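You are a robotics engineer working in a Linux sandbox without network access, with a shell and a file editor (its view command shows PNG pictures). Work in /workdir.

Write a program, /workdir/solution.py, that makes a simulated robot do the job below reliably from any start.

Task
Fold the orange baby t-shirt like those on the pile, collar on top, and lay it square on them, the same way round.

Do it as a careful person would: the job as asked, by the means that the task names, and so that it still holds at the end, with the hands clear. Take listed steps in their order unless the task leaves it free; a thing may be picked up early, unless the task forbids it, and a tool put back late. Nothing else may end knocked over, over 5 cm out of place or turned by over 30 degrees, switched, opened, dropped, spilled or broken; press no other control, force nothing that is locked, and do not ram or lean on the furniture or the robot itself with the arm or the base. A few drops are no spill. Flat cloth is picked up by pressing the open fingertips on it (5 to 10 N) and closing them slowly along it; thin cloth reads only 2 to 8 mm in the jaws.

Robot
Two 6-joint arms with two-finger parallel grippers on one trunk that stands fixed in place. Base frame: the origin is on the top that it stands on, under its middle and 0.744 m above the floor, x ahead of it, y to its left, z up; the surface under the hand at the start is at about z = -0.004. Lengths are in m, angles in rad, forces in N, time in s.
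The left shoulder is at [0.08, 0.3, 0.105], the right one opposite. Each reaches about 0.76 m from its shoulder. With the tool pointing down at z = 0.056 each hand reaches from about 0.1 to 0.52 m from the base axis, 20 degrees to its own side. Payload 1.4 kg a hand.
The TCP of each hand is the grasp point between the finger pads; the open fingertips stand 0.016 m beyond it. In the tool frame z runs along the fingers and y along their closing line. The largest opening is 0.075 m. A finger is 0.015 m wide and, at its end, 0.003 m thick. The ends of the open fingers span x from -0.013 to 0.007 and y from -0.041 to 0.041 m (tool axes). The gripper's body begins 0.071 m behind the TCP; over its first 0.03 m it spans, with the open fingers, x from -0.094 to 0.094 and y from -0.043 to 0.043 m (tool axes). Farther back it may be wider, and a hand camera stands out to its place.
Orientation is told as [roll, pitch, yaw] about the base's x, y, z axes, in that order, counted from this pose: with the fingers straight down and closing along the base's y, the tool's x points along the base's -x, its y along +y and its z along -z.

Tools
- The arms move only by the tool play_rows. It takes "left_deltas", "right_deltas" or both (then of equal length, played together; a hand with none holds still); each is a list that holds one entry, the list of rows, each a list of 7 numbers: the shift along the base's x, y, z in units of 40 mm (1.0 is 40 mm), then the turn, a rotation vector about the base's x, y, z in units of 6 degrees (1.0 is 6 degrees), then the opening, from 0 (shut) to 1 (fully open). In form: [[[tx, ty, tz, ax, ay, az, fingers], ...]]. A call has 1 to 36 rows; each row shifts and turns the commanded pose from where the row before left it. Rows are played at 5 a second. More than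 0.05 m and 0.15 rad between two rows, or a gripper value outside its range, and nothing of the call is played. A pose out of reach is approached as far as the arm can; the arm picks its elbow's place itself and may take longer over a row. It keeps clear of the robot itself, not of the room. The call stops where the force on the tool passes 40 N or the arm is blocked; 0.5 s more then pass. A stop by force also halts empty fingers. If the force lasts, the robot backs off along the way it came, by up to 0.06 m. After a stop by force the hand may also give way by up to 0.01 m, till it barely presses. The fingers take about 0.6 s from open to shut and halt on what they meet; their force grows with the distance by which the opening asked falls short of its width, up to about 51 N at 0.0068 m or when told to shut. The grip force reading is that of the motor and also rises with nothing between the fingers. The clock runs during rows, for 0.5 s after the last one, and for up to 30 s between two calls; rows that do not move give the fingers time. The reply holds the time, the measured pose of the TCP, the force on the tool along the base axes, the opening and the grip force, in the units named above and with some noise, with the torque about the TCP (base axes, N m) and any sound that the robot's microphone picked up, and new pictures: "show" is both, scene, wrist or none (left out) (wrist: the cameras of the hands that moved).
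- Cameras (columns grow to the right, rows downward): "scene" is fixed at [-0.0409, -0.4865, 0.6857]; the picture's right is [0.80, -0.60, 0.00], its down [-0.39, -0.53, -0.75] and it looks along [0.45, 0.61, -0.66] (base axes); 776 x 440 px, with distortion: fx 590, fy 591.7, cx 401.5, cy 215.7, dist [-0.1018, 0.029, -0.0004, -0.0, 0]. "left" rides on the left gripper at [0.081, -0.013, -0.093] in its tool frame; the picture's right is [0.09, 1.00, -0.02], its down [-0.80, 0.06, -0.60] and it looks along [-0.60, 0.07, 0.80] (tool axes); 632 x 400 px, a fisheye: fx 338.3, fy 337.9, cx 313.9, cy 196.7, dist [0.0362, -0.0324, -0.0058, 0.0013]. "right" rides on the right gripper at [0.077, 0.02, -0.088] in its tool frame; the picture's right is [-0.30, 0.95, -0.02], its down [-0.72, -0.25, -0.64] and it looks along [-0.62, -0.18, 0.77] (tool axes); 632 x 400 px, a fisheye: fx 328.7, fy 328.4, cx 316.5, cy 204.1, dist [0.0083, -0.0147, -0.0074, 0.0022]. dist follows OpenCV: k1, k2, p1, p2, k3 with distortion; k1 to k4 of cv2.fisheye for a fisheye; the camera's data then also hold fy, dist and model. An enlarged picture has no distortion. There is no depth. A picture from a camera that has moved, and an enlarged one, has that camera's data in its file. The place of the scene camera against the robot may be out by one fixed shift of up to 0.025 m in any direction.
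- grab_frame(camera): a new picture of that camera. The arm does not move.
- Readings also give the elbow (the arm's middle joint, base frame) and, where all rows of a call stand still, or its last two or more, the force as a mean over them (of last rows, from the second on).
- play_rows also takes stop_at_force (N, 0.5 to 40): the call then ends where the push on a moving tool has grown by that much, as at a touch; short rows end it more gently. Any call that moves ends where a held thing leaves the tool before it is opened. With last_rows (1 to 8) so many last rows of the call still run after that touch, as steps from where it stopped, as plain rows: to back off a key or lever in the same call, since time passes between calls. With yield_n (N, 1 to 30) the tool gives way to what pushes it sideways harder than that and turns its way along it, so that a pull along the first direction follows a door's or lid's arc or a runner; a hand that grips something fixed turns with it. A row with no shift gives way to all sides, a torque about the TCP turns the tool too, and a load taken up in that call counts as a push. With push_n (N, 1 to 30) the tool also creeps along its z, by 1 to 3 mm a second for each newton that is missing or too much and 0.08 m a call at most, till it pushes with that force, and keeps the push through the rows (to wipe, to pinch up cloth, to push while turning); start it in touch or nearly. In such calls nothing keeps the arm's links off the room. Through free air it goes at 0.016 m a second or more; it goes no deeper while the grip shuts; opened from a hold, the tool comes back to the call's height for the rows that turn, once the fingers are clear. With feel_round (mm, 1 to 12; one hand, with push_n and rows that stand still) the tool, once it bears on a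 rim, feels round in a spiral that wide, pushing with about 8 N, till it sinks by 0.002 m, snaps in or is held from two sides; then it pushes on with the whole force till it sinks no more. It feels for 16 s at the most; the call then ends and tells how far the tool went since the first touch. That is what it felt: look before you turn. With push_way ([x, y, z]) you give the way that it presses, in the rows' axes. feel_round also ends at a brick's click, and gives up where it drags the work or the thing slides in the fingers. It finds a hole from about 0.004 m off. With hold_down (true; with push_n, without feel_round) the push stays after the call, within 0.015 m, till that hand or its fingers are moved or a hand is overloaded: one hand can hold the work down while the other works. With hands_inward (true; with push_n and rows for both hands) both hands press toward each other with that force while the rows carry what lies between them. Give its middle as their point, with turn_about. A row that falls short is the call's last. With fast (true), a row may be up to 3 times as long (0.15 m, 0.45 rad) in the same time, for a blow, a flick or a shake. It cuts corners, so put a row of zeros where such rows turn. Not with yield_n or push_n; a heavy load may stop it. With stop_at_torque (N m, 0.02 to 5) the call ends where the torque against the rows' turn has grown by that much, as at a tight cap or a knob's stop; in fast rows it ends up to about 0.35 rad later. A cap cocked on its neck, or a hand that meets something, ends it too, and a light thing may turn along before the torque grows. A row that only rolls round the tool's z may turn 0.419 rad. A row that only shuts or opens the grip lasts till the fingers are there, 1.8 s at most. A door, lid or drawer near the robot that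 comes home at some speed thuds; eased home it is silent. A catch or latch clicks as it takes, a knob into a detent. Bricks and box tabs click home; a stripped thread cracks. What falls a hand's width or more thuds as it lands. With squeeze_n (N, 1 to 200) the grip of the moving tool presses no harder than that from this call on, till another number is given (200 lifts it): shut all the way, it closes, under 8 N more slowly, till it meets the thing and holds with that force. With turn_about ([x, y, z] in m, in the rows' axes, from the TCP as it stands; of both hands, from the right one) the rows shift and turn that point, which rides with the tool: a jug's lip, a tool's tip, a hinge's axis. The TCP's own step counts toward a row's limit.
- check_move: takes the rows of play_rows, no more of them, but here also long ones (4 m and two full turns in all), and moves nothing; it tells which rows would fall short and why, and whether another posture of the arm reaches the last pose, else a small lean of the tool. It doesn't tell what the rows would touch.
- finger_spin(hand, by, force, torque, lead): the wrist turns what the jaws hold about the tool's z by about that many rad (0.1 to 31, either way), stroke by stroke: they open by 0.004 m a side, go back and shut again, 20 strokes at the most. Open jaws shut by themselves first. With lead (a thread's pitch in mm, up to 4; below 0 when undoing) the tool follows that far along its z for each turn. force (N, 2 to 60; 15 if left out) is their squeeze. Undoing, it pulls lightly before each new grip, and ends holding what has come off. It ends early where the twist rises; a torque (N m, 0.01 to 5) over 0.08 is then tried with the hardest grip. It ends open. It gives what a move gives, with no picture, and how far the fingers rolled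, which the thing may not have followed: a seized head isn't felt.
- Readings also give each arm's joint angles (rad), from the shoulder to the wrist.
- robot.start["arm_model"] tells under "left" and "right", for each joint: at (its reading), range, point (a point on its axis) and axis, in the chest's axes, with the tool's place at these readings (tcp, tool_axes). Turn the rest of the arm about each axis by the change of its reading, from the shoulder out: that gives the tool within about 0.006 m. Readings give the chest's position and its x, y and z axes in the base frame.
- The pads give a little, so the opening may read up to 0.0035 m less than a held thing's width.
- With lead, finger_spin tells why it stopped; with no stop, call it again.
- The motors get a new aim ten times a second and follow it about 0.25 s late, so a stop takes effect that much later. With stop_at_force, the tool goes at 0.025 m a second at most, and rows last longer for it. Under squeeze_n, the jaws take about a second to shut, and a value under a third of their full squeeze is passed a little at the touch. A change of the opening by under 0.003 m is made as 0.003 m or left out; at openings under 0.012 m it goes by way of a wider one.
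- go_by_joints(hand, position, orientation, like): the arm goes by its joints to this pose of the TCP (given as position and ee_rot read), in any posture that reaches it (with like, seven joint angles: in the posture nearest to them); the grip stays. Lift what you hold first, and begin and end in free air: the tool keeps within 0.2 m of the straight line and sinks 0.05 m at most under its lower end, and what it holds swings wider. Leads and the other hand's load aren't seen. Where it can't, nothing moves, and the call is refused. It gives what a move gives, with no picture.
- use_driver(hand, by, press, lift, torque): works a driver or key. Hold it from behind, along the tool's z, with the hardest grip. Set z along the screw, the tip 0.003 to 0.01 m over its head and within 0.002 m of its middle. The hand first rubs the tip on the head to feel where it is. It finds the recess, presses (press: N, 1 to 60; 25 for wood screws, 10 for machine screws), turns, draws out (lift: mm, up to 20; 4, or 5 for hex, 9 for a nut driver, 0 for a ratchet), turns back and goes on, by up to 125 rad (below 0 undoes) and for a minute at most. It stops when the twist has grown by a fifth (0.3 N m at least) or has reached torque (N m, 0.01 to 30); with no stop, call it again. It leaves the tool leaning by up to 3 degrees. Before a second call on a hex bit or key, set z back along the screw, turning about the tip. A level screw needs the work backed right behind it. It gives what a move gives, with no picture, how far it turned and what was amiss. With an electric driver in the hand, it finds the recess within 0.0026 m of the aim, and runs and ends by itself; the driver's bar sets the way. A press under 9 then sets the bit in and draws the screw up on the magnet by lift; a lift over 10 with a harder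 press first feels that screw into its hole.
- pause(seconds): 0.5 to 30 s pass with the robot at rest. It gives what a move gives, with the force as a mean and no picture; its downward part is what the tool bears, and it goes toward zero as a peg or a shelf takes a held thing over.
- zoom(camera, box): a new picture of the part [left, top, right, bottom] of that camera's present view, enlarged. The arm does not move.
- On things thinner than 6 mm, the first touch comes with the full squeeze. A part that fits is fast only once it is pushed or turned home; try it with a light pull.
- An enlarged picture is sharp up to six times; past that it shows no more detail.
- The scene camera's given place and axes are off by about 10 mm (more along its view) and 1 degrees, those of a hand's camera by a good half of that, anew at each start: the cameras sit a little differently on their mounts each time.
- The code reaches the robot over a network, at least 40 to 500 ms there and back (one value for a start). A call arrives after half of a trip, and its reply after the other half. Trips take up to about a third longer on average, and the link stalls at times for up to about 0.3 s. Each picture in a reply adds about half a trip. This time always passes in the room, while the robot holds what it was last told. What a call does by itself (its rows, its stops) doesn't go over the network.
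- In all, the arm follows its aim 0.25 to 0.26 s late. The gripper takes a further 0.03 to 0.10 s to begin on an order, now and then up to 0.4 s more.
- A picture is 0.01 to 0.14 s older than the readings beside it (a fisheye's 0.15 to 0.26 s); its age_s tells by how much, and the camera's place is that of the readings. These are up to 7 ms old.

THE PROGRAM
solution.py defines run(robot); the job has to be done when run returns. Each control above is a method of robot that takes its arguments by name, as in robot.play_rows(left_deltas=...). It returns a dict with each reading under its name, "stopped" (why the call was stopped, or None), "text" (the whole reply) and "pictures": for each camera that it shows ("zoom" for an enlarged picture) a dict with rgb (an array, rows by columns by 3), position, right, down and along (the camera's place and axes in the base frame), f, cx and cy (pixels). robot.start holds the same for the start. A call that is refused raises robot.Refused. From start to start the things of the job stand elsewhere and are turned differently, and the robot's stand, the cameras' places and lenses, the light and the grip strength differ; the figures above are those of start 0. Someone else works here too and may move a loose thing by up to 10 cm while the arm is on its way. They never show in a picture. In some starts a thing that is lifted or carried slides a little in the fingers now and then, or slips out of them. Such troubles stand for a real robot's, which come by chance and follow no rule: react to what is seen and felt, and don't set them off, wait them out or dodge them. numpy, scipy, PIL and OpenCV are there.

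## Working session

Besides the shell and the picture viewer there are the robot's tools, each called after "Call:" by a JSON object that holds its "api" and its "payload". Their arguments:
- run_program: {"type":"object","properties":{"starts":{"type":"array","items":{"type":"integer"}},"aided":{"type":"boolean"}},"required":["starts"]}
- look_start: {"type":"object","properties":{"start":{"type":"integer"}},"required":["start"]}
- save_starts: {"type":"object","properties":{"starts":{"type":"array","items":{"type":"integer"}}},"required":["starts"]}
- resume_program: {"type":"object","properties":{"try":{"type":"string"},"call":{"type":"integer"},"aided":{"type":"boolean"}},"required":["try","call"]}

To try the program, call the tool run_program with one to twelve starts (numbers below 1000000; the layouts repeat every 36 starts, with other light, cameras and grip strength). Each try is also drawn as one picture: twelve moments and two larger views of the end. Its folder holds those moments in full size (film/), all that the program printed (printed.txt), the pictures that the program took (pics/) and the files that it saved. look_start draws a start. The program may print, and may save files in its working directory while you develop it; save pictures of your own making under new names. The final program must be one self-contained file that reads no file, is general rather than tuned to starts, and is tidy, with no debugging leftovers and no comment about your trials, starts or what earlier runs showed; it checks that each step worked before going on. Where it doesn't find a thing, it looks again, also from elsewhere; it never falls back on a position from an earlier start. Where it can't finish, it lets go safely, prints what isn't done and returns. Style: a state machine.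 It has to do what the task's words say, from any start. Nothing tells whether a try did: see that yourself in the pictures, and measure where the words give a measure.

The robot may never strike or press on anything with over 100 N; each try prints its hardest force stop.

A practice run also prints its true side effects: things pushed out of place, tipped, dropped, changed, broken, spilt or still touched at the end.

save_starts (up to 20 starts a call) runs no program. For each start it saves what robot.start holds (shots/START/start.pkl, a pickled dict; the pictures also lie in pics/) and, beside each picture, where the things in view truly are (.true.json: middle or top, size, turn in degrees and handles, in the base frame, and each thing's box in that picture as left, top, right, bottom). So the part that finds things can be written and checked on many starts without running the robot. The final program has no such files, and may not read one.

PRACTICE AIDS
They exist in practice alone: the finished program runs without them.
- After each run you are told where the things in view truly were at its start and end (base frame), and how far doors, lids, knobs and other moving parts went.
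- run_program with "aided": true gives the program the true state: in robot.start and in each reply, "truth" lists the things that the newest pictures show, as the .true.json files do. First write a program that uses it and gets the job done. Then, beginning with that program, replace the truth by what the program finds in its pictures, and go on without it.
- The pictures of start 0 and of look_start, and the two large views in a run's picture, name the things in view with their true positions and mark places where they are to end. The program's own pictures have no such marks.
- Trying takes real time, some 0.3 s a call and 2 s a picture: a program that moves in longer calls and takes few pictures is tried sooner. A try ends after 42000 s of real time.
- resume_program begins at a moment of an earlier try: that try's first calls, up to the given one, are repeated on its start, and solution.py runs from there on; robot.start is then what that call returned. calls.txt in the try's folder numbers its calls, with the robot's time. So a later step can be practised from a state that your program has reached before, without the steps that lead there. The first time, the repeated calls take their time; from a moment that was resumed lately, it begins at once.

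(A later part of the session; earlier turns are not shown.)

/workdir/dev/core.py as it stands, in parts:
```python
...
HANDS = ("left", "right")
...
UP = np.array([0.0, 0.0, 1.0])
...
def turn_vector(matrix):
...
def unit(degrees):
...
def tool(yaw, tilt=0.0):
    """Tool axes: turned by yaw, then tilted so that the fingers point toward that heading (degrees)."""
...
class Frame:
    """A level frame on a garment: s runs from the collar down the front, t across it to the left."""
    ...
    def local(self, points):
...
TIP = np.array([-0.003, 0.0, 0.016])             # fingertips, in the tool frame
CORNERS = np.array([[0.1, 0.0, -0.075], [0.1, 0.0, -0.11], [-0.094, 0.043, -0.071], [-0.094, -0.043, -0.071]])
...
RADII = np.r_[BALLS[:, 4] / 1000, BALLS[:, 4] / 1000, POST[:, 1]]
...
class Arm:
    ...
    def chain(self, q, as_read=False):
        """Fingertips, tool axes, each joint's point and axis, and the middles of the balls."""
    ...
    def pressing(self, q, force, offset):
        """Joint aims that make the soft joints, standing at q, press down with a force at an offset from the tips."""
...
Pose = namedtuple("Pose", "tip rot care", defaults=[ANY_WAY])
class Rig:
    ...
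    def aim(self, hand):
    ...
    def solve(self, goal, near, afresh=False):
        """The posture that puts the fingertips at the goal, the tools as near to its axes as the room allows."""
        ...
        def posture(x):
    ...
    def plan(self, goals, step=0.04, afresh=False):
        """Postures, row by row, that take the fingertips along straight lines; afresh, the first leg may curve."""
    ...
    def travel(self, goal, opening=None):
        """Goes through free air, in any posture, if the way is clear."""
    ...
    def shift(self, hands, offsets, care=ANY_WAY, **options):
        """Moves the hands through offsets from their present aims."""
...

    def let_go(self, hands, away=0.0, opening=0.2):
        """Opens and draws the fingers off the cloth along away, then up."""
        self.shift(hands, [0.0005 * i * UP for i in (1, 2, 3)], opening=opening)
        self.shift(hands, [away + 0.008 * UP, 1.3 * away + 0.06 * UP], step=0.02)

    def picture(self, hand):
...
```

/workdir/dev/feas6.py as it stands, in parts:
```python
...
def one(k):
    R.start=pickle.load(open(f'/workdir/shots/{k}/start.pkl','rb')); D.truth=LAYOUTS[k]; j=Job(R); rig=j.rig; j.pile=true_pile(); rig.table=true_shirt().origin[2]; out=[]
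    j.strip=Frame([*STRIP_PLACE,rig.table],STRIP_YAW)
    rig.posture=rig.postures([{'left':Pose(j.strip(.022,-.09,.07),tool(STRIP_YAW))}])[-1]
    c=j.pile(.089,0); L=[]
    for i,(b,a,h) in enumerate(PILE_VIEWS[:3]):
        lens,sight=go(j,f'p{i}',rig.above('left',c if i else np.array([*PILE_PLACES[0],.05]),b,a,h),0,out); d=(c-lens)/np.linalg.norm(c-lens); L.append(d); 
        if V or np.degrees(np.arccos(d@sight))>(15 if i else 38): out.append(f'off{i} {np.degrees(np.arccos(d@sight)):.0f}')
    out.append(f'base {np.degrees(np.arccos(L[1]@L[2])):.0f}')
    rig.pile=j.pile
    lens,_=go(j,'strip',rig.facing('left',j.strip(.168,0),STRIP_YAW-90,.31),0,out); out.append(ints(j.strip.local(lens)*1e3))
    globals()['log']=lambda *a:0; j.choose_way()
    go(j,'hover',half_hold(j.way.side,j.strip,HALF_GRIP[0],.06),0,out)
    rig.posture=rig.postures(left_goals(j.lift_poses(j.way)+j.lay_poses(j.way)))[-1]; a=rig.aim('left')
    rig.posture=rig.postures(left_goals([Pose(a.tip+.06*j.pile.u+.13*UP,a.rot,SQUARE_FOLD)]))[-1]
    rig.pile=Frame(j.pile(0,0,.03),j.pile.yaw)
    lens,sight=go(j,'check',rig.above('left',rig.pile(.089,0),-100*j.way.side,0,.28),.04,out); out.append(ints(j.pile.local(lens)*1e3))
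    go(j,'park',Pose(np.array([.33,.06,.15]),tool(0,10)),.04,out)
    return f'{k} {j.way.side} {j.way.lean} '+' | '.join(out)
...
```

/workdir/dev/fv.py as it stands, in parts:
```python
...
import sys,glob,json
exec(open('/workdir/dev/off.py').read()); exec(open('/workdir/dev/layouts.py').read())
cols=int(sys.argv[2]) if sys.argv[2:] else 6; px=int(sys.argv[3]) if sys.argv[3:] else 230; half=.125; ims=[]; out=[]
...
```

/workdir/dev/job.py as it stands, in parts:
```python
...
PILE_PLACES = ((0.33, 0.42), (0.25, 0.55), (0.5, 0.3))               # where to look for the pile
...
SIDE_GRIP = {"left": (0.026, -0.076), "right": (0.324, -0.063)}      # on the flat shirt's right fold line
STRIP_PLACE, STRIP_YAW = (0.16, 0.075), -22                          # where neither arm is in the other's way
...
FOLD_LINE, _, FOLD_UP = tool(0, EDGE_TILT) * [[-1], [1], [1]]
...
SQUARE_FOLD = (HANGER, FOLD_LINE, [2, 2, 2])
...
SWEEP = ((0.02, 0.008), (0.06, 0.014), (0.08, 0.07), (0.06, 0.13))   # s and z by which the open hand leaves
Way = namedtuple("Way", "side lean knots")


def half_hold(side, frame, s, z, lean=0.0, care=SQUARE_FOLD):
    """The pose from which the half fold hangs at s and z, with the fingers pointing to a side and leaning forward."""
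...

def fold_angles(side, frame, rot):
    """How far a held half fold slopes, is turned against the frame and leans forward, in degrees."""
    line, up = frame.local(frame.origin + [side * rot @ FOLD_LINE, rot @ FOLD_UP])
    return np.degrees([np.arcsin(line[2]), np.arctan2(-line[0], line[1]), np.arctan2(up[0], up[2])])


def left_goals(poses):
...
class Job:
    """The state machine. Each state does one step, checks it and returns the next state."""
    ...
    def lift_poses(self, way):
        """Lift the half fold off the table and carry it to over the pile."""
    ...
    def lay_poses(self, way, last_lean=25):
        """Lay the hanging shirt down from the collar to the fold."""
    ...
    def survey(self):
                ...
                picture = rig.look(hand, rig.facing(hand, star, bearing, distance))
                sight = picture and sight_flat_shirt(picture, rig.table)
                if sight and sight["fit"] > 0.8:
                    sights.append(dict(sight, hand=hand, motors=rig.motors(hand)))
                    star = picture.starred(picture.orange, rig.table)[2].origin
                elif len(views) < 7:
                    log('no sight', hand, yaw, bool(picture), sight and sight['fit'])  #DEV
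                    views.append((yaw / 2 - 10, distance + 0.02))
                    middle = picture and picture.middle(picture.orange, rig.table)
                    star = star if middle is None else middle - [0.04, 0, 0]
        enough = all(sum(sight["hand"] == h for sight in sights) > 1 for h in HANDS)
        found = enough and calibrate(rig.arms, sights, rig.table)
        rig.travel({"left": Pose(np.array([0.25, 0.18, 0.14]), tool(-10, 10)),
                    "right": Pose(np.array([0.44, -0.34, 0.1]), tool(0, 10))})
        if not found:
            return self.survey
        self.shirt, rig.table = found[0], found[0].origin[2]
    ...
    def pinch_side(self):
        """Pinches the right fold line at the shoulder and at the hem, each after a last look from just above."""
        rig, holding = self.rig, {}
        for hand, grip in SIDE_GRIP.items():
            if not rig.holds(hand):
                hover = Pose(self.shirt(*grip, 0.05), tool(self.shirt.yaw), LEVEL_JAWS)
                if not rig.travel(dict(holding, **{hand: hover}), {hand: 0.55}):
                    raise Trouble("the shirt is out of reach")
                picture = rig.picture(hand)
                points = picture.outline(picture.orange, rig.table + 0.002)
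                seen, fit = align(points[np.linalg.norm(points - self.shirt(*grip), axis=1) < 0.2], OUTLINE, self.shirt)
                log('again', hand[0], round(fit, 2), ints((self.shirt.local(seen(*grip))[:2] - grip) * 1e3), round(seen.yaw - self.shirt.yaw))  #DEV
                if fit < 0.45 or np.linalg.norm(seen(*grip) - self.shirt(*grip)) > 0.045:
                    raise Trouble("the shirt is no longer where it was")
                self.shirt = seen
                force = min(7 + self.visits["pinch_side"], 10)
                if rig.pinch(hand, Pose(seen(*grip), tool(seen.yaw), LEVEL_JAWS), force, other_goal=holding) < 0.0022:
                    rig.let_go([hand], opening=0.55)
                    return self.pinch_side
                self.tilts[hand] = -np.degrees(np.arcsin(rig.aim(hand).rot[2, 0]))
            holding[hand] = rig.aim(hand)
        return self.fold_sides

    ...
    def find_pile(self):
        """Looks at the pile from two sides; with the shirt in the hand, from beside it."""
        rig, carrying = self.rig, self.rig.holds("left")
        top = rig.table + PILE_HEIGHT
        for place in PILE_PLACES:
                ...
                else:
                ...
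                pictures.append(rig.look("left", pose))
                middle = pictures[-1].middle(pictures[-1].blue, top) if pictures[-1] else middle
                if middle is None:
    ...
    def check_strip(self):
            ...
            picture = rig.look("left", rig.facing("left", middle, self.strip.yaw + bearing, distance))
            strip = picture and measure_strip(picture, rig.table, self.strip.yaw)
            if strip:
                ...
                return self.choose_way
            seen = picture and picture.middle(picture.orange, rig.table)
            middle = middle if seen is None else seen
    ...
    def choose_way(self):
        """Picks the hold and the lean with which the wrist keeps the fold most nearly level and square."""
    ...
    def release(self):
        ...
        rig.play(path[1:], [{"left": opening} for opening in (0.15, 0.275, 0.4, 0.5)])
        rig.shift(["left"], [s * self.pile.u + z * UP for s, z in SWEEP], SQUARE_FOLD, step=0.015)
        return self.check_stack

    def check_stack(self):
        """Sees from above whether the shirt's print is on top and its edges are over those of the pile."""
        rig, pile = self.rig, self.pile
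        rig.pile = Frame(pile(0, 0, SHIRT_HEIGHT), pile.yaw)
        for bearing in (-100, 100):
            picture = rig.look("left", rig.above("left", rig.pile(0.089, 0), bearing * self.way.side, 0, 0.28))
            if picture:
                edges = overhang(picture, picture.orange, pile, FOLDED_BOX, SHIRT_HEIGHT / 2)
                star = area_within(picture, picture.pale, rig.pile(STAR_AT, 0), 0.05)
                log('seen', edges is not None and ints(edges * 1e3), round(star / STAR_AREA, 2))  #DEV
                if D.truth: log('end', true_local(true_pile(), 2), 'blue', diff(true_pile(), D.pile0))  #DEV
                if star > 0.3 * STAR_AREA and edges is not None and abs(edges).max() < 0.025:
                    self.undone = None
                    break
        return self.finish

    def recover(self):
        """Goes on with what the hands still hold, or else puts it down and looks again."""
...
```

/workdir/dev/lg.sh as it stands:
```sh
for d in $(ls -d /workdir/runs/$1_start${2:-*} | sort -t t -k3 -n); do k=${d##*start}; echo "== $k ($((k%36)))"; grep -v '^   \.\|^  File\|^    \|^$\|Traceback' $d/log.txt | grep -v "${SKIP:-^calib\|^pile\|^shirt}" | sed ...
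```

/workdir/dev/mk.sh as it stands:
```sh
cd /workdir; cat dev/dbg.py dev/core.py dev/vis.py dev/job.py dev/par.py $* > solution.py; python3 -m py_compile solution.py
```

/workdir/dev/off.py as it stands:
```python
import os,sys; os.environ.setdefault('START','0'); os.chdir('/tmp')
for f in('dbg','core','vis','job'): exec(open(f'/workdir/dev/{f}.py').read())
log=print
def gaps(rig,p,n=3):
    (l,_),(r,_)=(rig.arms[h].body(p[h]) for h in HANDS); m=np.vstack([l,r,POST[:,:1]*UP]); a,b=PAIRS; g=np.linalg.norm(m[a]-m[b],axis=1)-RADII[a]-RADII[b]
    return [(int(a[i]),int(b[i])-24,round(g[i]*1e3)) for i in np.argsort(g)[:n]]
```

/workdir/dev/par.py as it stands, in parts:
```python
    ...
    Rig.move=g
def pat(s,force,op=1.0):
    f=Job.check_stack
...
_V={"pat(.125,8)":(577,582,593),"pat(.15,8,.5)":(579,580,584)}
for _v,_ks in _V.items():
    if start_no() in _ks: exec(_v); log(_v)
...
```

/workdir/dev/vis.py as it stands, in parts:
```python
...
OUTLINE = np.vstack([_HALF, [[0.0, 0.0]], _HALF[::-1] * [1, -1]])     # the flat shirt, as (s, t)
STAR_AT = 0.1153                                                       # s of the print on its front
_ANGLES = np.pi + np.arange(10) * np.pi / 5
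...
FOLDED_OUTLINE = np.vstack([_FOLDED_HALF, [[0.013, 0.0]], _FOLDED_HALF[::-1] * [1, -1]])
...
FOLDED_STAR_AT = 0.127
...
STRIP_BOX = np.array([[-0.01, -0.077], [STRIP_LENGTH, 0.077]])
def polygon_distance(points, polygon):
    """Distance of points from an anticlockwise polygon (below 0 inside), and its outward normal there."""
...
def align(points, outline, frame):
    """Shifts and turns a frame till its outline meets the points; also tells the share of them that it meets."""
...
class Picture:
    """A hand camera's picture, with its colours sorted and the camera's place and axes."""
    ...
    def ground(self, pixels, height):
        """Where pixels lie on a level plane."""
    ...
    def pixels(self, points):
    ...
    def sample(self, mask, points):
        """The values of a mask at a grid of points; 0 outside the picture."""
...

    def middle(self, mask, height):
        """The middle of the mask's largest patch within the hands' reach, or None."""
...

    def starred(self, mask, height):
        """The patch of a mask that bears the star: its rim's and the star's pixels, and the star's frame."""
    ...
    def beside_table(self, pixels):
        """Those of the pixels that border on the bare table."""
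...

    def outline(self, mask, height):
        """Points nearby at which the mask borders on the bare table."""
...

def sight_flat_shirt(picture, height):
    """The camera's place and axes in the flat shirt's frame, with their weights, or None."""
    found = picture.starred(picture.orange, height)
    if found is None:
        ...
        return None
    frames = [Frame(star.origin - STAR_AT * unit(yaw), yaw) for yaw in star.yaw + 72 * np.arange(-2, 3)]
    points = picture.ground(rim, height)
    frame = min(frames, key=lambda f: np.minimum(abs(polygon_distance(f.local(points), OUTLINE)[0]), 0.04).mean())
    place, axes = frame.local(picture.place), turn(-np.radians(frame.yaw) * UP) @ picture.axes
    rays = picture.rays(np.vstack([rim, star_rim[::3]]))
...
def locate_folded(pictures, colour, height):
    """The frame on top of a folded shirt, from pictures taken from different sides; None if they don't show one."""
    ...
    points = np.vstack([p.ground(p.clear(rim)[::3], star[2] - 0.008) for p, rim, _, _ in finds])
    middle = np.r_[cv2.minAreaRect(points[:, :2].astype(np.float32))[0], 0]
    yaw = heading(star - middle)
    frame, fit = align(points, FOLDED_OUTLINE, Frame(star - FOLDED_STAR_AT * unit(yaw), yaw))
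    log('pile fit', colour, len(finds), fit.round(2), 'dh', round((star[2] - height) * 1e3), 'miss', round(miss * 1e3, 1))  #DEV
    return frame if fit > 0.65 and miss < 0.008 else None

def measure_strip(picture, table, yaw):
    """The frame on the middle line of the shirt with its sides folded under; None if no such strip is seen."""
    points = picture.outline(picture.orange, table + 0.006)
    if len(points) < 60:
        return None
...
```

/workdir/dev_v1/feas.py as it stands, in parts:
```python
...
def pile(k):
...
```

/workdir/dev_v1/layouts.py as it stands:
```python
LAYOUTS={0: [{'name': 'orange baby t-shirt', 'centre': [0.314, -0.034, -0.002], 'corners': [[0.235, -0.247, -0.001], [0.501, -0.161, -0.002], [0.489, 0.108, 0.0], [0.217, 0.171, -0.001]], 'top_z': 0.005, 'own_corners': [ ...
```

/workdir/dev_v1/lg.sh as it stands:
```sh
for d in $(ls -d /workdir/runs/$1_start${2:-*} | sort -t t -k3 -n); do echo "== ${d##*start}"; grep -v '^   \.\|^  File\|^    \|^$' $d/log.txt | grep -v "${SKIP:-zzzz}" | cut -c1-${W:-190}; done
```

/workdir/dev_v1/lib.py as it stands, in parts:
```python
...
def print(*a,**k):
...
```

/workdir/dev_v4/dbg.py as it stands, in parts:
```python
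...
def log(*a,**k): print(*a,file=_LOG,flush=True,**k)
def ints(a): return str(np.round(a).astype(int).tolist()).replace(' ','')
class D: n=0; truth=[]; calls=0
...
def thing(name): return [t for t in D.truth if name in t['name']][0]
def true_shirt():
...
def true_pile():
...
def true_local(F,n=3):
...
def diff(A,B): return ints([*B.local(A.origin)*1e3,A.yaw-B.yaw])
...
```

```bash
cd /workdir && grep -H '^top' runs/057_*/log.txt | cut -c10-; bash dev/lg.sh 057 579; python3 dev/mont.py dev/m1.png 3 420 $(ls runs/057_start579/*check_strip_left.png | head -3);  python3 dev/mont.py dev/m2.png 3 400 runs/057_*/*_sa.png runs/057_*/*_sb.png
```

```text
start577/log.txt:top0 (33, 67.0)
start577/log.txt:top1 (31, 66.0)
start580/log.txt:top0 (35, 65.0)
start580/log.txt:top1 (33, 64.0)
start582/log.txt:top0 (36, 68.0)
start582/log.txt:top1 (30, 66.0)
== 579 (3)
pat(.15,8,.5)
no sight right -25 True None
again l 0.84 [-3,0] 0
shut l 3.2 [1,2,-7] [-1,-1,0] F 7
again r 0.82 [-11,2] 1
shut r 2.9 [0,1,1] [-1,-27,-2] F 10
```

View /workdir/dev/m1.png

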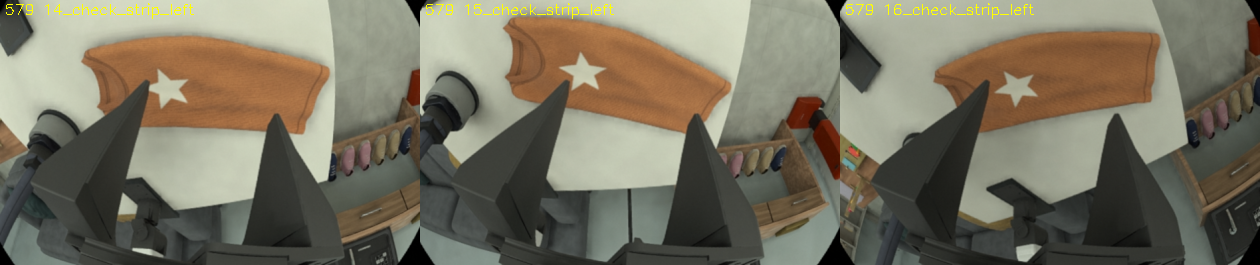

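View /workdir/dev/m2.png

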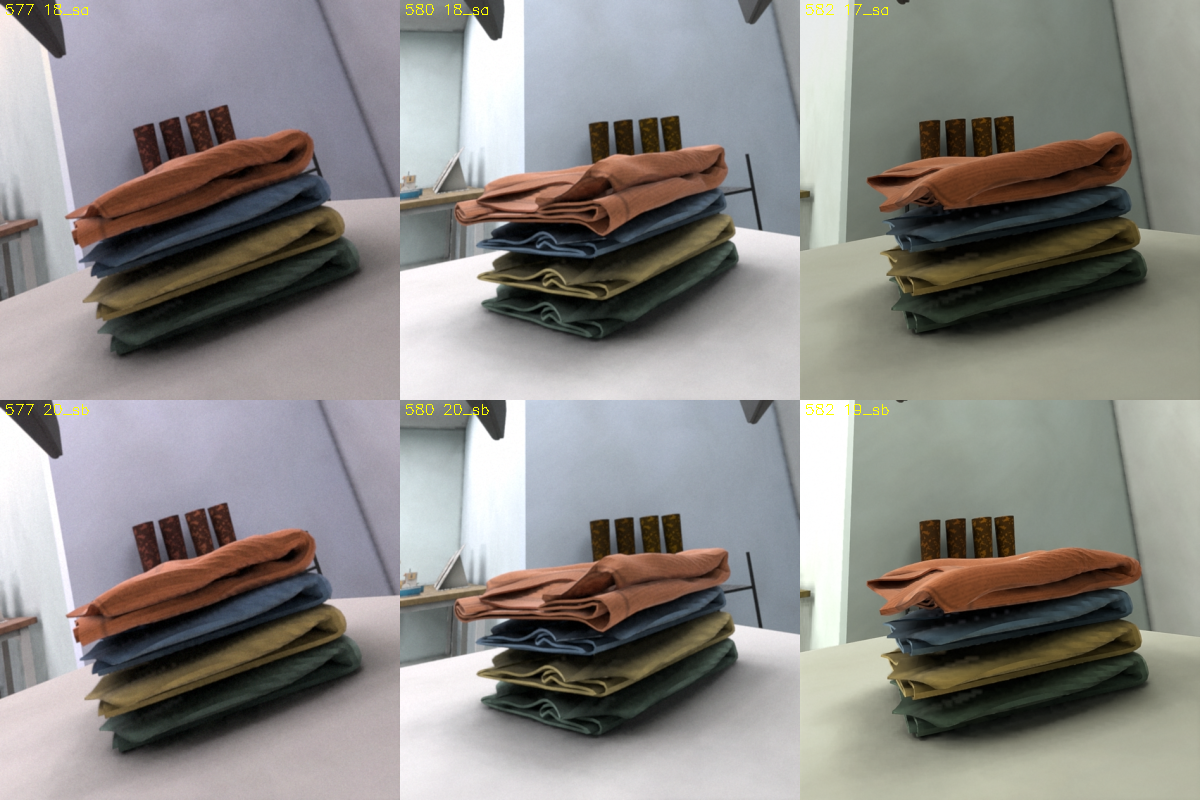

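```bash
cd /workdir && cat > /tmp/a.py <<'E'
exec(open('/workdir/dev/off.py').read()); import glob
ims=[]
for f in sorted(glob.glob('/workdir/runs/057_start579/*check_strip_left.pkl'))[:3]:
    d=pickle.load(open(f,'rb')); c=Picture(d['pic'],d['pose']); P=c.outline(c.orange,d['table']+.006); print(len(P),cv2.minAreaRect(P[:,:2].astype(np.float32)) if len(P) else 0)
    im=np.dstack([c.pale*255,c.pale*255,np.maximum(c.orange*160,c.pale*255)]).astype(np.uint8)
    for u,v in c.pixels(P) if len(P) else []: cv2.circle(im,(int(u),int(v)),3,(0,255,0),-1)
    ims.append(cv2.resize(im,(380,240)))
    u,v=c.pixels(np.array([[.3,-.14,d['table']],[.3,.13,d['table']],[.12,.1,d['table']]])).astype(int).T; print(c.light[v,u].round(2),c.warmth[v,u].round(2),c.rgb[v,u].tolist())
cv2.imwrite('/workdir/dev/m.png',np.hstack(ims))
E
python3 /tmp/a.py
```

```text
337 ((0.41100963950157166, -0.03480730950832367), (0.16210581362247467, 0.5598278045654297), 72.05575561523438)
[1.01 1.1  1.03] [-0.01 -0.01 -0.  ] [[193, 199, 178], [211, 216, 194], [200, 205, 183]]
255 ((0.40562108159065247, -0.03350672125816345), (0.16155490279197693, 0.5507733821868896), 72.39957427978516)
[1.11 0.79 1.12] [-0.02 -0.12 -0.01] [[190, 196, 176], [127, 140, 130], [192, 198, 176]]
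254 ((0.42078378796577454, -0.041482552886009216), (0.15851038694381714, 0.5817983150482178), 70.38661193847656)
[1.01 1.08 1.01] [-0.   -0.01  0.  ] [[165, 170, 152], [176, 180, 162], [165, 169, 150]]
```

View /workdir/dev/m.png

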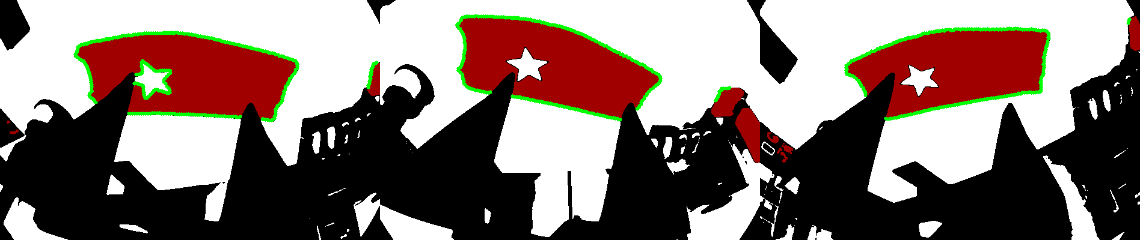

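```bash
cd /workdir && cp dev/vis.py /tmp/vis_old.py && python3 - <<'E'
F={f:open(f'dev/{f}.py').read() for f in ('core','vis','job')}
def rep(a,b):
    hit=[f for f in F if a in F[f]]; assert len(hit)==1 and F[hit[0]].count(a)==1,a
    F[hit[0]]=F[hit[0]].replace(a,b)
def between(f,a,b): s=F[f]; i=s.index(a); return s[i:s.index(b,i)]
rep(between('vis','    def middle(','    def starred'),'''    def middle(self, mask, near):
        """The middle of the mask's patch that has the most area around a point, at that point's height; or None."""
        x, y = np.mgrid[-0.35:0.35:0.005, -0.35:0.35:0.005]
        points = near + np.dstack([x, y, 0 * x])
        seen = self.sample(mask, points)
        patches = cv2.connectedComponents(seen)[1]
        best = patches == np.bincount(patches.ravel(), np.ravel(seen * np.exp(-(x * x + y * y) / 0.02))).argmax()
        return points[best].mean(0) if seen[best].sum() >= 60 else None

''')
rep(between('vis','    def outline(','\n\ndef sight_flat'),'''    def outline(self, mask, frame, box, height):
        """Points nearby at which the mask's patches that reach into a box border on the bare table."""
        inside = np.dstack(np.mgrid[box[0, 0]:box[1, 0]:0.01, box[0, 1]:box[1, 1]:0.01])
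        patches = cv2.connectedComponents(mask, ltype=cv2.CV_16U)[1]
        own = mask * np.isin(patches, self.sample(patches, frame(inside[..., :1], inside[..., 1:], height)))
        rims = [contour[:, 0] for contour in cv2.findContours(own, cv2.RETR_EXTERNAL, cv2.CHAIN_APPROX_NONE)[0]]
        points = self.ground(self.beside_table(np.vstack([[0, 0], *rims]))[::3], frame.origin[2] + height)
        return points[np.linalg.norm(points - self.place, axis=1) < 0.5]


def frame_from_star(star, star_at, points, outline):
    """Of the five frames that a star allows, the one whose outline lies nearest to the points."""
    frames = [Frame(star.origin - star_at * unit(yaw), yaw) for yaw in star.yaw + 72 * np.arange(-2, 3)]
    return min(frames, key=lambda frame: np.minimum(abs(polygon_distance(frame.local(points), outline)[0]), 0.04).sum())
''')
rep(between('vis','    frames = [Frame(star.origin - STAR_AT','    place, axes = frame.local(picture'),'''    frame = frame_from_star(star, STAR_AT, picture.ground(rim, height), OUTLINE)
''')
rep(between('vis','    middle = np.r_[cv2.minAreaRect',"    log('pile fit'"),'''    points = points[np.linalg.norm(points - star, axis=1) < 0.16]
    rough = frame_from_star(Frame(star, finds[-1][3].yaw), FOLDED_STAR_AT, points, FOLDED_OUTLINE)
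    frame, fit = align(points, FOLDED_OUTLINE, rough)
''')
rep('''STAR_AT = 0.1153  ''','''FLAT_BOX = np.array([[0.0, -0.2], [0.33, 0.2]])
STAR_AT = 0.1153  ''')
rep('def measure_strip(picture, table, yaw):','def measure_strip(picture, expected):')
rep('''    points = picture.outline(picture.orange, table + 0.006)
''','''    table, yaw = expected.origin[2], expected.yaw
    points = picture.outline(picture.orange, expected, STRIP_BOX, 0.006)
''')
rep('measure_strip(picture, rig.table, self.strip.yaw)','measure_strip(picture, self.strip)')
rep('seen = picture and picture.middle(picture.orange, rig.table)','seen = picture and picture.middle(picture.orange, middle)')
rep('middle = picture and picture.middle(picture.orange, rig.table)','middle = picture and picture.middle(picture.orange, star)')
rep('pictures[-1].middle(pictures[-1].blue, top)','pictures[-1].middle(pictures[-1].blue, middle)')
rep('picture.outline(picture.orange, rig.table + 0.002)','picture.outline(picture.orange, self.shirt, FLAT_BOX, 0.002)')
for f in F: open(f'dev/{f}.py','w').write(F[f])
E
cat > /tmp/a.py <<'E'
exec(open('/workdir/dev/off.py').read()); import glob
O={}; exec(open('/workdir/dev/dbg.py').read()+open('/workdir/dev/core.py').read()+open('/tmp/vis_old.py').read(),O); log=O['log']=lambda *a:0
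R={k:[] for k in ('pile','mid','strip','side')}
for d0 in sorted(glob.glob('/workdir/runs/04[4-8]_*')+glob.glob('/workdir/runs/05[347]_*')):
    S=pickle.load(open(d0+'/states.pkl','rb')); j=S[max(S)][0]; k=d0[-12:]
    def pics(t): 
        ds=[pickle.load(open(f,'rb')) for f in sorted(glob.glob(d0+f'/*_{t}.pkl'))[:3]]; return [Picture(d['pic'],d['pose']) for d in ds],[O['Picture'](d['pic'],d['pose']) for d in ds],ds and ds[0]['table']
    def add(n,v):
        if v is None or np.abs(v).max()>3: print(k,n,v if v is None else ints(v))
        else: R[n].append(v)
    dd=lambda a,b: a and b and np.r_[(a.origin-b.origin)*1e3,a.yaw-b.yaw]
    n,o,t=pics('find_pile_left')
    if not n: continue
    add('pile',dd(locate_folded(n[1:],'blue',t+.055),O['locate_folded'](o[1:],'blue',t+.055))) if O['locate_folded'](o[1:],'blue',t+.055) else 0
    add('mid',(n[0].middle(n[0].blue,np.r_[PILE_PLACES[0],t+.055])-o[0].middle(o[0].blue,t+.055))*1e3)
    n,o,t=pics('check_strip_left'); a=measure_strip(n[0],Frame([*STRIP_PLACE,t],STRIP_YAW)); b=O['measure_strip'](o[0],t,STRIP_YAW)
    add('strip',dd(a,b)) if b else print(k,'old none, new',a and a.yaw)
    F=Frame(j['shirt']['origin'],j['shirt']['yaw'])
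    for h in HANDS:
        n,o,t=pics('pinch_side_'+h); f=lambda P:align(P[np.linalg.norm(P-F(*SIDE_GRIP[h]),axis=1)<.2],OUTLINE,F); a,b=f(n[-1].outline(n[-1].orange,F,FLAT_BOX,.002)),f(o[-1].outline(o[-1].orange,t+.002)); add('side',np.r_[(a[0](*SIDE_GRIP[h])-b[0](*SIDE_GRIP[h]))*1e3,(a[1]-b[1])*30])
for k,v in R.items(): print(k,len(v),np.abs(v).max(0).round(1))
E
python3 /tmp/a.py
```

```text
044_start160 old none, new None
045_start216 old none, new -19.78157648061468
045_start216 side [0,0,0,5]
045_start221 side [0,0,0,4]
045_start226 side [0,0,0,6]
045_start228 old none, new -21.56185900470998
045_start237 old none, new -22.530379249750283Traceback (most recent call last):
  File "/tmp/a.py", line 15, in <module>
    add('mid',(n[0].middle(n[0].blue,np.r_[PILE_PLACES[0],t+.055])-o[0].middle(o[0].blue,t+.055))*1e3)
               ~~~~~~~~~~~~~~~~~~~~~~~~~~~~~~~~~~~~~~~~~~~~~~~~~~~^~~~~~~~~~~~~~~~~~~~~~~~~~~~~~
TypeError: unsupported operand type(s) for -: 'NoneType' and 'NoneType'
```

```bash
cd /workdir && sed -i "s|^    add('mid',\(.*\))$|    add('mid',\1) if o[0].middle(o[0].blue,t+.055) is not None else print(k,'mid none')|" /tmp/a.py && python3 /tmp/a.py | grep -v 'side \[-\?[01],-\?[01],0,[0-9]'
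```

```text
044_start160 old none, new None
045_start216 old none, new -19.78157648061468
045_start228 old none, new -21.56185900470998
045_start237 old none, new -22.530379249750283
045_start240 mid none
045_start247 old none, new -19.166907639742405
046_start261 old none, new -20.099724171919796
046_start269 old none, new -19.781269617493088
047_start302 old none, new -19.246102029211016
048_start372 old none, new -21.88741024612428
048_start373 old none, new -21.932226148427457
048_start376 old none, new -20.82540090810364
048_start378 old none, new -21.204383017289
048_start412 old none, new -21.473263226077027
053_start435 old none, new -20.6162246616492
054_start482 old none, new -22.31123160691628
054_start518 old none, new -20.515694551604
054_start520 old none, new -20.07268835129148
054_start556 old none, new -20.91670832679297
057_start577 old none, new -21.947955179041656
057_start579 old none, new -22.28164452470768
057_start580 old none, new -20.346556878286865
pile 75 [0.  0.1 0.  0.1]
mid 76 [0. 0. 0.]
strip 56 [0. 0. 0. 0.]
side 130 [0.7 0.2 0.  3. ]
```

```bash
cd /workdir && cat > /tmp/c.py <<'E'
exec(open('/workdir/dev/off.py').read()); exec(open('/workdir/dev/layouts.py').read())
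class R:
    def check_move(**k): return dict(text='')
def one(k):
    R.start=pickle.load(open(f'/workdir/shots/{k}/start.pkl','rb')); D.truth=LAYOUTS[k]; j=Job(R); rig=j.rig; P=rig.pile=j.pile=true_pile(); rig.table=true_shirt().origin[2]; out=[]; arm=rig.arms['left']
    for side in (1,-1):
        best=None
        for d in sorted(range(-90,91,10),key=abs):
            errs=[]
            for z in (.02,.05):
                pose=half_hold(side,Frame(P(.11,0),P.yaw+d),0,z); a=arm.pose(rig.solve({'left':pose},rig.posture,True)['left']); errs.append(np.degrees(np.linalg.norm(turn_vector(a.rot@pose.rot.T))))
            if max(errs)<5: best=d; break
        out.append(best)
    return f'{k}:{out[0]}/{out[1]}'.replace('None','-')
from multiprocessing import Pool
with Pool(4) as p: print(*p.map(one,range(36)))
E
python3 /tmp/c.py
```

```text
0:0/0 1:10/30 2:0/20 3:10/30 4:0/0 5:0/0 6:0/20 7:-10/0 8:0/20 9:0/0 10:30/50 11:50/70 12:0/0 13:0/0 14:0/20 15:0/30 16:20/40 17:0/20 18:40/60 19:20/50 20:0/0 21:0/0 22:0/0 23:0/10 24:40/80 25:0/10 26:10/30 27:0/0 28:-10/0 29:0/0 30:0/0 31:30/50 32:0/0 33:10/30 34:0/0 35:0/0
```

```bash
cd /workdir && python3 - <<'E'
F={f:open(f'dev/{f}.py').read() for f in ('core','vis','job')}
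def rep(a,b):
    hit=[f for f in F if a in F[f]]; assert len(hit)==1 and F[hit[0]].count(a)==1,a
    F[hit[0]]=F[hit[0]].replace(a,b)
rep('''Way = namedtuple("Way", "side lean knots")
''','''Way = namedtuple("Way", "side lean knots")
PATS = (0.125, 0.145, 0.162)                     # s of the foremost finger at each pat on the laid shirt
''')
rep('''def fold_angles(''','''def pat_pose(side, frame, twist, s, z):
    """The pose in which the open fingers' long edges lie level over the frame's middle line and reach up to s."""
    reach = abs(unit(twist)) @ [0.0375, 0.059, 0]
    middle = Frame(frame(s - reach, 0), frame.yaw + twist)
    return half_hold(side, Frame(middle(0, 0.016 * side), middle.yaw), 0, z)


def fold_angles(''')
rep('''SQUARE_FOLD, step=0.015)
        return self.check_stack
''','''SQUARE_FOLD, step=0.015)
        return self.smooth

    def smooth(self):
        """Pats the shirt flat from its middle to the fold, with the hand as square to it as the wrist allows."""
        rig, side, arm = self.rig, self.way.side, self.rig.arms["left"]
        if D.truth: log('top0', true_top(), true_local(true_pile(), 2))  #DEV
        for twist in sorted(range(-30, 91, 10), key=abs):
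            poses = [pat_pose(side, self.pile, twist, s, z) for s in PATS for z in (0.05, 0.02)]
            postures = rig.postures(left_goals(poses), afresh=True)[1:]
            if max(np.linalg.norm(turn_vector(arm.pose(p["left"]).rot @ poses[0].rot.T)) for p in postures) > 0.1:
                continue
            log('twist', twist)  #DEV
            if rig.travel({"left": pat_pose(side, self.pile, twist, PATS[0], 0.09)}, {"left": 1.0}):
                for over, on in zip(poses[::2], poses[1::2]):
                    rig.pat("left", over, on, 8, -0.059 * on.rot @ FOLD_LINE)
                rig.shift(["left"], [0.07 * UP], SQUARE_FOLD)
                break
        return self.check_stack
''')
rep('''    def let_go(''','''    def pat(self, hand, over, on, force, offset):
        """Goes by one pose to another, presses down there for a moment and comes back."""
        path = self.plan([{hand: over}])
        above, touch = path[-1], self.solve({hand: on}, path[-1])
        halfway = {hand: (above[hand] + touch[hand]) / 2}
        press = [{hand: self.arms[hand].pressing(touch[hand], share * force, offset)}
                 for share in (0.3, 0.6, 0.9, 1, 0.95, 0.5)]
        self.play(path + [above, halfway, touch] + press + [touch, halfway, above])

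    def let_go(''')
rep("if D.truth: log('end', true_local","if D.truth: log('top1', true_top())  #DEV\n                if D.truth: log('end', true_local")
for f in F: open(f'dev/{f}.py','w').write(F[f])
open('dev/dbg.py','a').write('''def true_top(): return ints([(thing('orange')['top_z']-D.pile0.origin[2])*1e3,(thing('orange')['centre'][2]-D.pile0.origin[2])*1e3]) if D.pile0 else ''
''')
p=open('dev/par.py').read()
i=p.index('def pat('); j=p.index('for _v,_ks')
open('dev/par.py','w').write(p[:i]+'_V={}\n'+p[j:])
for f in ('se.py',):
    s=open('dev/'+f).read().replace("c.outline(c.orange,d['table']+.006)","c.outline(c.orange,F,STRIP_BOX,.006)"); open('dev/'+f,'w').write(s)
E
bash dev/mk.sh; cat > dev/feas7.py <<'E'
exec(open('/workdir/dev/off.py').read()); exec(open('/workdir/dev/layouts.py').read())
class R:
    def check_move(**k): return dict(text='')
def one(k):
    R.start=pickle.load(open(f'/workdir/shots/{k}/start.pkl','rb')); D.truth=LAYOUTS[k]; j=Job(R); rig=j.rig; rig.pile=j.pile=true_pile(); rig.table=true_shirt().origin[2]; out=[]; arm=rig.arms['left']; D.truth=[]
    j.strip=Frame([*STRIP_PLACE,rig.table],STRIP_YAW); globals()['log']=lambda *a:a[0]=='twist' and out.append(f't{a[1]}')
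    rig.posture=rig.postures([{'left':Pose(j.strip(.1,.09,.12),tool(STRIP_YAW-90))}])[-1]; j.choose_way()
    rig.posture=rig.postures(left_goals(j.lift_poses(j.way)+j.lay_poses(j.way)),True)[-1]; a=rig.aim('left')
    rig.posture=rig.postures(left_goals([Pose(a.tip+.06*j.pile.u+.13*UP,a.rot,SQUARE_FOLD)]))[-1]; P=[]
    def play(path,*a,**k): P.append(np.array([rig.posture['left']]+[p['left'] for p in path])); rig.posture=dict(rig.posture,**path[-1])
    rig.play=play; j.smooth()
    if not P: return f'{k} none'
    cl=1
    for x in P[0]:
        tip,rot,_,_,balls=arm.chain(x); pts=np.vstack([balls[8:],tip+rot@[0,.04,0],tip+rot@[0,-.04,0],tip+(CORNERS-TIP)@rot.T]); r=np.r_[RADII[8:24],np.zeros(6)]; l=j.pile.local(pts); cl=min(cl,(np.linalg.norm(l-np.clip(l,[0,-.085,-1],[.19,.085,.04]),axis=1)-r).min())
    return f'{k}:{out[-1]} j{np.degrees(max(abs(np.diff(q,axis=0)).max() for q in P)):.0f} c{cl*1e3:.0f};'
from multiprocessing import Pool
with Pool(4) as p: print(*p.map(one,range(36)))
E
python3 dev/feas7.py
```

```text
0:t0 j9 c50; 1:t10 j10 c50; 2:t0 j10 c50; 3:t20 j9 c50; 4:t0 j9 c50; 5:t0 j9 c50; 6:t0 j10 c50; 7:t0 j10 c50; 8:t0 j11 c50; 9:t0 j9 c50; 10:t30 j9 c50; 11:t60 j9 c50; 12:t0 j9 c50; 13:t0 j9 c50; 14:t10 j10 c50; 15:t10 j9 c50; 16:t30 j9 c50; 17:t0 j10 c50; 18:t60 j10 c50; 19:t30 j9 c50; 20:t0 j10 c50; 21:t0 j8 c50; 22:t0 j10 c50; 23:t0 j10 c50; 24:t50 j11 c50; 25:t0 j9 c50; 26:t20 j8 c50; 27:t0 j10 c50; 28:t0 j9 c50; 29:t0 j9 c47; 30:t0 j11 c50; 31:t40 j9 c50; 32:t0 j9 c50; 33:t10 j10 c49; 34:t0 j9 c50; 35:t0 j9 c50;
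```

Call:
{"api": "run_program", "payload": {"starts": [579,617,619,623,624,630,631,632,634,636], "aided": true}}

```text
start 579: the program ran to its end; ended at 161 s after 92 calls; force stops 0; side effects: none; picture: runs/058_start579/film.png
truly, at the start (base frame, m): orange baby t-shirt middle [0.278, 0.133, -0.006], its own corners (two of the hem, then the upper outer ends) [[0.486, 0.045, -0.006], [0.423, 0.306, -0.004], [0.143, 0.315, -0.005], [0.242, -0.091, -0.005]], the middle of its top edge [0.121, 0.095, -0.007], 100% lying open; folded blue baby t-shirt middle [0.287, 0.48, 0.042], turned 79.0 degrees; folded yellow baby t-shirt middle [0.283, 0.485, 0.022], turned 81.0 degrees; folded green baby t-shirt middle [0.29, 0.49, 0.001], turned 78.0 degrees
truly, at the end (base frame, m): orange baby t-shirt middle [0.294, 0.482, 0.064], its own corners (two of the hem, then the upper outer ends) [[0.218, 0.479, 0.067], [0.214, 0.514, 0.062], [0.283, 0.438, 0.06], [0.252, 0.53, 0.065]], the middle of its top edge [0.203, 0.496, 0.063], 27% lying open; folded blue baby t-shirt middle [0.287, 0.48, 0.042], turned 79.0 degrees; folded yellow baby t-shirt middle [0.283, 0.485, 0.022], turned 81.0 degrees; folded green baby t-shirt middle [0.29, 0.49, 0.001], turned 78.0 degrees
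The shirt is folded and lies on the pile.

start 617: the program ran to its end; ended at 150 s after 89 calls; force stops 0; side effects: none; picture: runs/058_start617/film.png
truly, at the start (base frame, m): orange baby t-shirt middle [0.323, 0.02, -0.003], its own corners (two of the hem, then the upper outer ends) [[0.506, -0.113, -0.003], [0.503, 0.156, -0.001], [0.233, 0.229, -0.002], [0.237, -0.189, -0.002]], the middle of its top edge [0.162, 0.019, -0.003], 100% lying open; folded blue baby t-shirt middle [0.248, 0.405, 0.045], turned 122.0 degrees; folded yellow baby t-shirt middle [0.248, 0.399, 0.025], turned 123.0 degrees; folded green baby t-shirt middle [0.25, 0.406, 0.005], turned 120.0 degrees
truly, at the end (base frame, m): orange baby t-shirt middle [0.261, 0.41, 0.067], its own corners (two of the hem, then the upper outer ends) [[0.228, 0.329, 0.058], [0.168, 0.4, 0.064], [0.26, 0.365, 0.065], [0.198, 0.426, 0.073]], the middle of its top edge [0.181, 0.365, 0.057], 30% lying open; folded blue baby t-shirt middle [0.248, 0.405, 0.045], turned 122.0 degrees; folded yellow baby t-shirt middle [0.248, 0.399, 0.025], turned 123.0 degrees; folded green baby t-shirt middle [0.25, 0.406, 0.005], turned 120.0 degrees
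The shirt is folded and lies on the pile.

start 619: the program ran to its end; ended at 154 s after 90 calls; force stops 0; side effects: none; picture: runs/058_start619/film.png
truly, at the start (base frame, m): orange baby t-shirt middle [0.278, -0.045, 0.002], its own corners (two of the hem, then the upper outer ends) [[0.464, -0.174, 0.001], [0.456, 0.095, 0.004], [0.184, 0.161, 0.002], [0.197, -0.257, 0.003]], the middle of its top edge [0.117, -0.051, 0.001], 100% lying open; folded blue baby t-shirt middle [0.312, 0.329, 0.049], turned 128.0 degrees; folded yellow baby t-shirt middle [0.313, 0.325, 0.029], turned 129.0 degrees
truly, at the end (base frame, m): orange baby t-shirt middle [0.319, 0.336, 0.071], its own corners (two of the hem, then the upper outer ends) [[0.277, 0.266, 0.073], [0.237, 0.312, 0.067], [0.339, 0.291, 0.07], [0.275, 0.334, 0.071]], the middle of its top edge [0.243, 0.283, 0.062], 29% lying open
The shirt is folded and lies on the pile.

start 623: the program ran to its end; ended at 171 s after 90 calls; force stops 0; side effects: none; picture: runs/058_start623/film.png
truly, at the start (base frame, m): orange baby t-shirt middle [0.373, 0.111, -0.004], its own corners (two of the hem, then the upper outer ends) [[0.553, -0.027, -0.005], [0.557, 0.242, -0.002], [0.289, 0.322, -0.004], [0.282, -0.096, -0.004]], the middle of its top edge [0.212, 0.114, -0.005], 100% lying open; folded blue baby t-shirt middle [0.328, 0.557, 0.043], turned 51.0 degrees; folded yellow baby t-shirt middle [0.324, 0.555, 0.023], turned 52.0 degrees; folded green baby t-shirt middle [0.332, 0.555, 0.003], turned 49.0 degrees
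truly, at the end (base frame, m): orange baby t-shirt middle [0.343, 0.539, 0.066], its own corners (two of the hem, then the upper outer ends) [[0.261, 0.561, 0.064], [0.312, 0.622, 0.058], [0.336, 0.503, 0.063], [0.316, 0.597, 0.07]], the middle of its top edge [0.27, 0.601, 0.055], 29% lying open
The shirt is folded and lies on the pile.

start 624: the program ran to its end; ended at 162 s after 89 calls; force stops 0; side effects: none; picture: runs/058_start624/film.png
truly, at the start (base frame, m): orange baby t-shirt middle [0.292, -0.086, -0.007], its own corners (two of the hem, then the upper outer ends) [[0.48, -0.213, -0.007], [0.468, 0.056, -0.005], [0.196, 0.119, -0.007], [0.214, -0.298, -0.006]], the middle of its top edge [0.131, -0.093, -0.008], 100% lying open; folded blue baby t-shirt middle [0.269, 0.312, 0.041], turned 64.0 degrees; folded yellow baby t-shirt middle [0.266, 0.318, 0.021], turned 65.0 degrees
truly, at the end (base frame, m): orange baby t-shirt middle [0.282, 0.308, 0.062], its own corners (two of the hem, then the upper outer ends) [[0.219, 0.288, 0.058], [0.209, 0.357, 0.056], [0.255, 0.254, 0.065], [0.26, 0.34, 0.063]], the middle of its top edge [0.204, 0.359, 0.058], 27% lying open; folded blue baby t-shirt middle [0.269, 0.312, 0.041], turned 64.0 degrees; folded yellow baby t-shirt middle [0.266, 0.318, 0.021], turned 65.0 degrees
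The shirt is folded and lies on the pile.

start 630: the program ran to its end; ended at 159 s after 89 calls; force stops 0; side effects: none; picture: runs/058_start630/film.png
truly, at the start (base frame, m): orange baby t-shirt middle [0.266, 0.055, 0.0], its own corners (two of the hem, then the upper outer ends) [[0.425, -0.106, 0.0], [0.466, 0.16, 0.002], [0.211, 0.275, 0.001], [0.147, -0.138, 0.001]], the middle of its top edge [0.107, 0.08, 0.0], 100% lying open; folded blue baby t-shirt middle [0.204, 0.494, 0.048], turned 57.0 degrees; folded yellow baby t-shirt middle [0.201, 0.492, 0.028], turned 58.0 degrees; folded green baby t-shirt middle [0.209, 0.493, 0.008], turned 56.0 degrees
truly, at the end (base frame, m): orange baby t-shirt middle [0.213, 0.49, 0.071], its own corners (two of the hem, then the upper outer ends) [[0.138, 0.528, 0.072], [0.143, 0.548, 0.071], [0.182, 0.44, 0.066], [0.195, 0.525, 0.072]], the middle of its top edge [0.138, 0.528, 0.076], 25% lying open
The shirt is folded and lies on the pile.

start 631: the program ran to its end; ended at 165 s after 89 calls; force stops 0; side effects: none; picture: runs/058_start631/film.png
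truly, at the start (base frame, m): orange baby t-shirt middle [0.302, 0.106, -0.004], its own corners (two of the hem, then the upper outer ends) [[0.496, -0.012, -0.004], [0.471, 0.256, -0.002], [0.196, 0.307, -0.003], [0.234, -0.11, -0.003]], the middle of its top edge [0.142, 0.092, -0.004], 100% lying open; folded blue baby t-shirt middle [0.353, 0.526, 0.044], turned 70.0 degrees; folded yellow baby t-shirt middle [0.35, 0.531, 0.024], turned 72.0 degrees; folded green baby t-shirt middle [0.357, 0.535, 0.004], turned 69.0 degrees
truly, at the end (base frame, m): orange baby t-shirt middle [0.36, 0.52, 0.066], its own corners (two of the hem, then the upper outer ends) [[0.296, 0.523, 0.058], [0.297, 0.569, 0.059], [0.339, 0.476, 0.065], [0.326, 0.583, 0.069]], the middle of its top edge [0.268, 0.559, 0.055], 28% lying open
The shirt is folded and lies on the pile.

start 632: the program ran to its end; ended at 161 s after 89 calls; force stops 0; side effects: none; picture: runs/058_start632/film.png
truly, at the start (base frame, m): orange baby t-shirt middle [0.323, -0.058, -0.008], its own corners (two of the hem, then the upper outer ends) [[0.522, -0.166, -0.008], [0.484, 0.101, -0.006], [0.206, 0.137, -0.007], [0.265, -0.277, -0.007]], the middle of its top edge [0.163, -0.081, -0.008], 100% lying open; folded blue baby t-shirt middle [0.281, 0.366, 0.04], turned 119.0 degrees; folded yellow baby t-shirt middle [0.282, 0.363, 0.02], turned 120.0 degrees
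truly, at the end (base frame, m): orange baby t-shirt middle [0.297, 0.378, 0.061], its own corners (two of the hem, then the upper outer ends) [[0.246, 0.305, 0.056], [0.216, 0.366, 0.056], [0.307, 0.342, 0.059], [0.255, 0.372, 0.065]], the middle of its top edge [0.219, 0.331, 0.052], 29% lying open; folded blue baby t-shirt middle [0.281, 0.366, 0.04], turned 119.0 degrees
The shirt is folded and lies on the pile.

start 634: the program ran to its end; ended at 186 s after 89 calls; force stops 0; side effects: none; picture: runs/058_start634/film.png
truly, at the start (base frame, m): orange baby t-shirt middle [0.255, -0.032, -0.002], its own corners (two of the hem, then the upper outer ends) [[0.466, -0.116, -0.003], [0.397, 0.145, 0.0], [0.117, 0.148, -0.002], [0.224, -0.257, -0.002]], the middle of its top edge [0.1, -0.073, -0.003], 100% lying open; folded blue baby t-shirt middle [0.238, 0.324, 0.045], turned 77.0 degrees; folded yellow baby t-shirt middle [0.234, 0.329, 0.025], turned 78.0 degrees; folded green baby t-shirt middle [0.241, 0.334, 0.005], turned 75.0 degrees
truly, at the end (base frame, m): orange baby t-shirt middle [0.254, 0.321, 0.067], its own corners (two of the hem, then the upper outer ends) [[0.179, 0.298, 0.06], [0.174, 0.353, 0.06], [0.24, 0.269, 0.067], [0.218, 0.37, 0.072]], the middle of its top edge [0.167, 0.347, 0.059], 27% lying open; folded blue baby t-shirt middle [0.238, 0.324, 0.045], turned 77.0 degrees; folded yellow baby t-shirt middle [0.234, 0.329, 0.025], turned 78.0 degrees; folded green baby t-shirt middle [0.241, 0.334, 0.005], turned 75.0 degrees
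The shirt is folded and lies on the pile.

start 636: the program ran to its end; ended at 173 s after 95 calls; force stops 0; side effects: none; picture: runs/058_start636/film.png
truly, at the start (base frame, m): orange baby t-shirt middle [0.258, 0.062, -0.001], its own corners (two of the hem, then the upper outer ends) [[0.361, -0.139, -0.001], [0.48, 0.102, 0.001], [0.272, 0.289, 0.0], [0.086, -0.086, 0.0]], the middle of its top edge [0.113, 0.134, -0.002], 100% lying open; folded blue baby t-shirt middle [0.559, 0.287, 0.047], turned 16.0 degrees; folded yellow baby t-shirt middle [0.555, 0.288, 0.027], turned 17.0 degrees; folded green baby t-shirt middle [0.562, 0.283, 0.007], turned 15.0 degrees
truly, at the end (base frame, m): orange baby t-shirt middle [0.562, 0.261, 0.068], its own corners (two of the hem, then the upper outer ends) [[0.494, 0.321, 0.064], [0.577, 0.366, 0.066], [0.526, 0.242, 0.066], [0.597, 0.309, 0.071]], the middle of its top edge [0.526, 0.344, 0.061], 28% lying open; folded blue baby t-shirt middle [0.559, 0.287, 0.047], turned 16.0 degrees; folded yellow baby t-shirt middle [0.555, 0.288, 0.027], turned 17.0 degrees; folded green baby t-shirt middle [0.562, 0.283, 0.007], turned 15.0 degrees
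The shirt is folded and lies on the pile.
```

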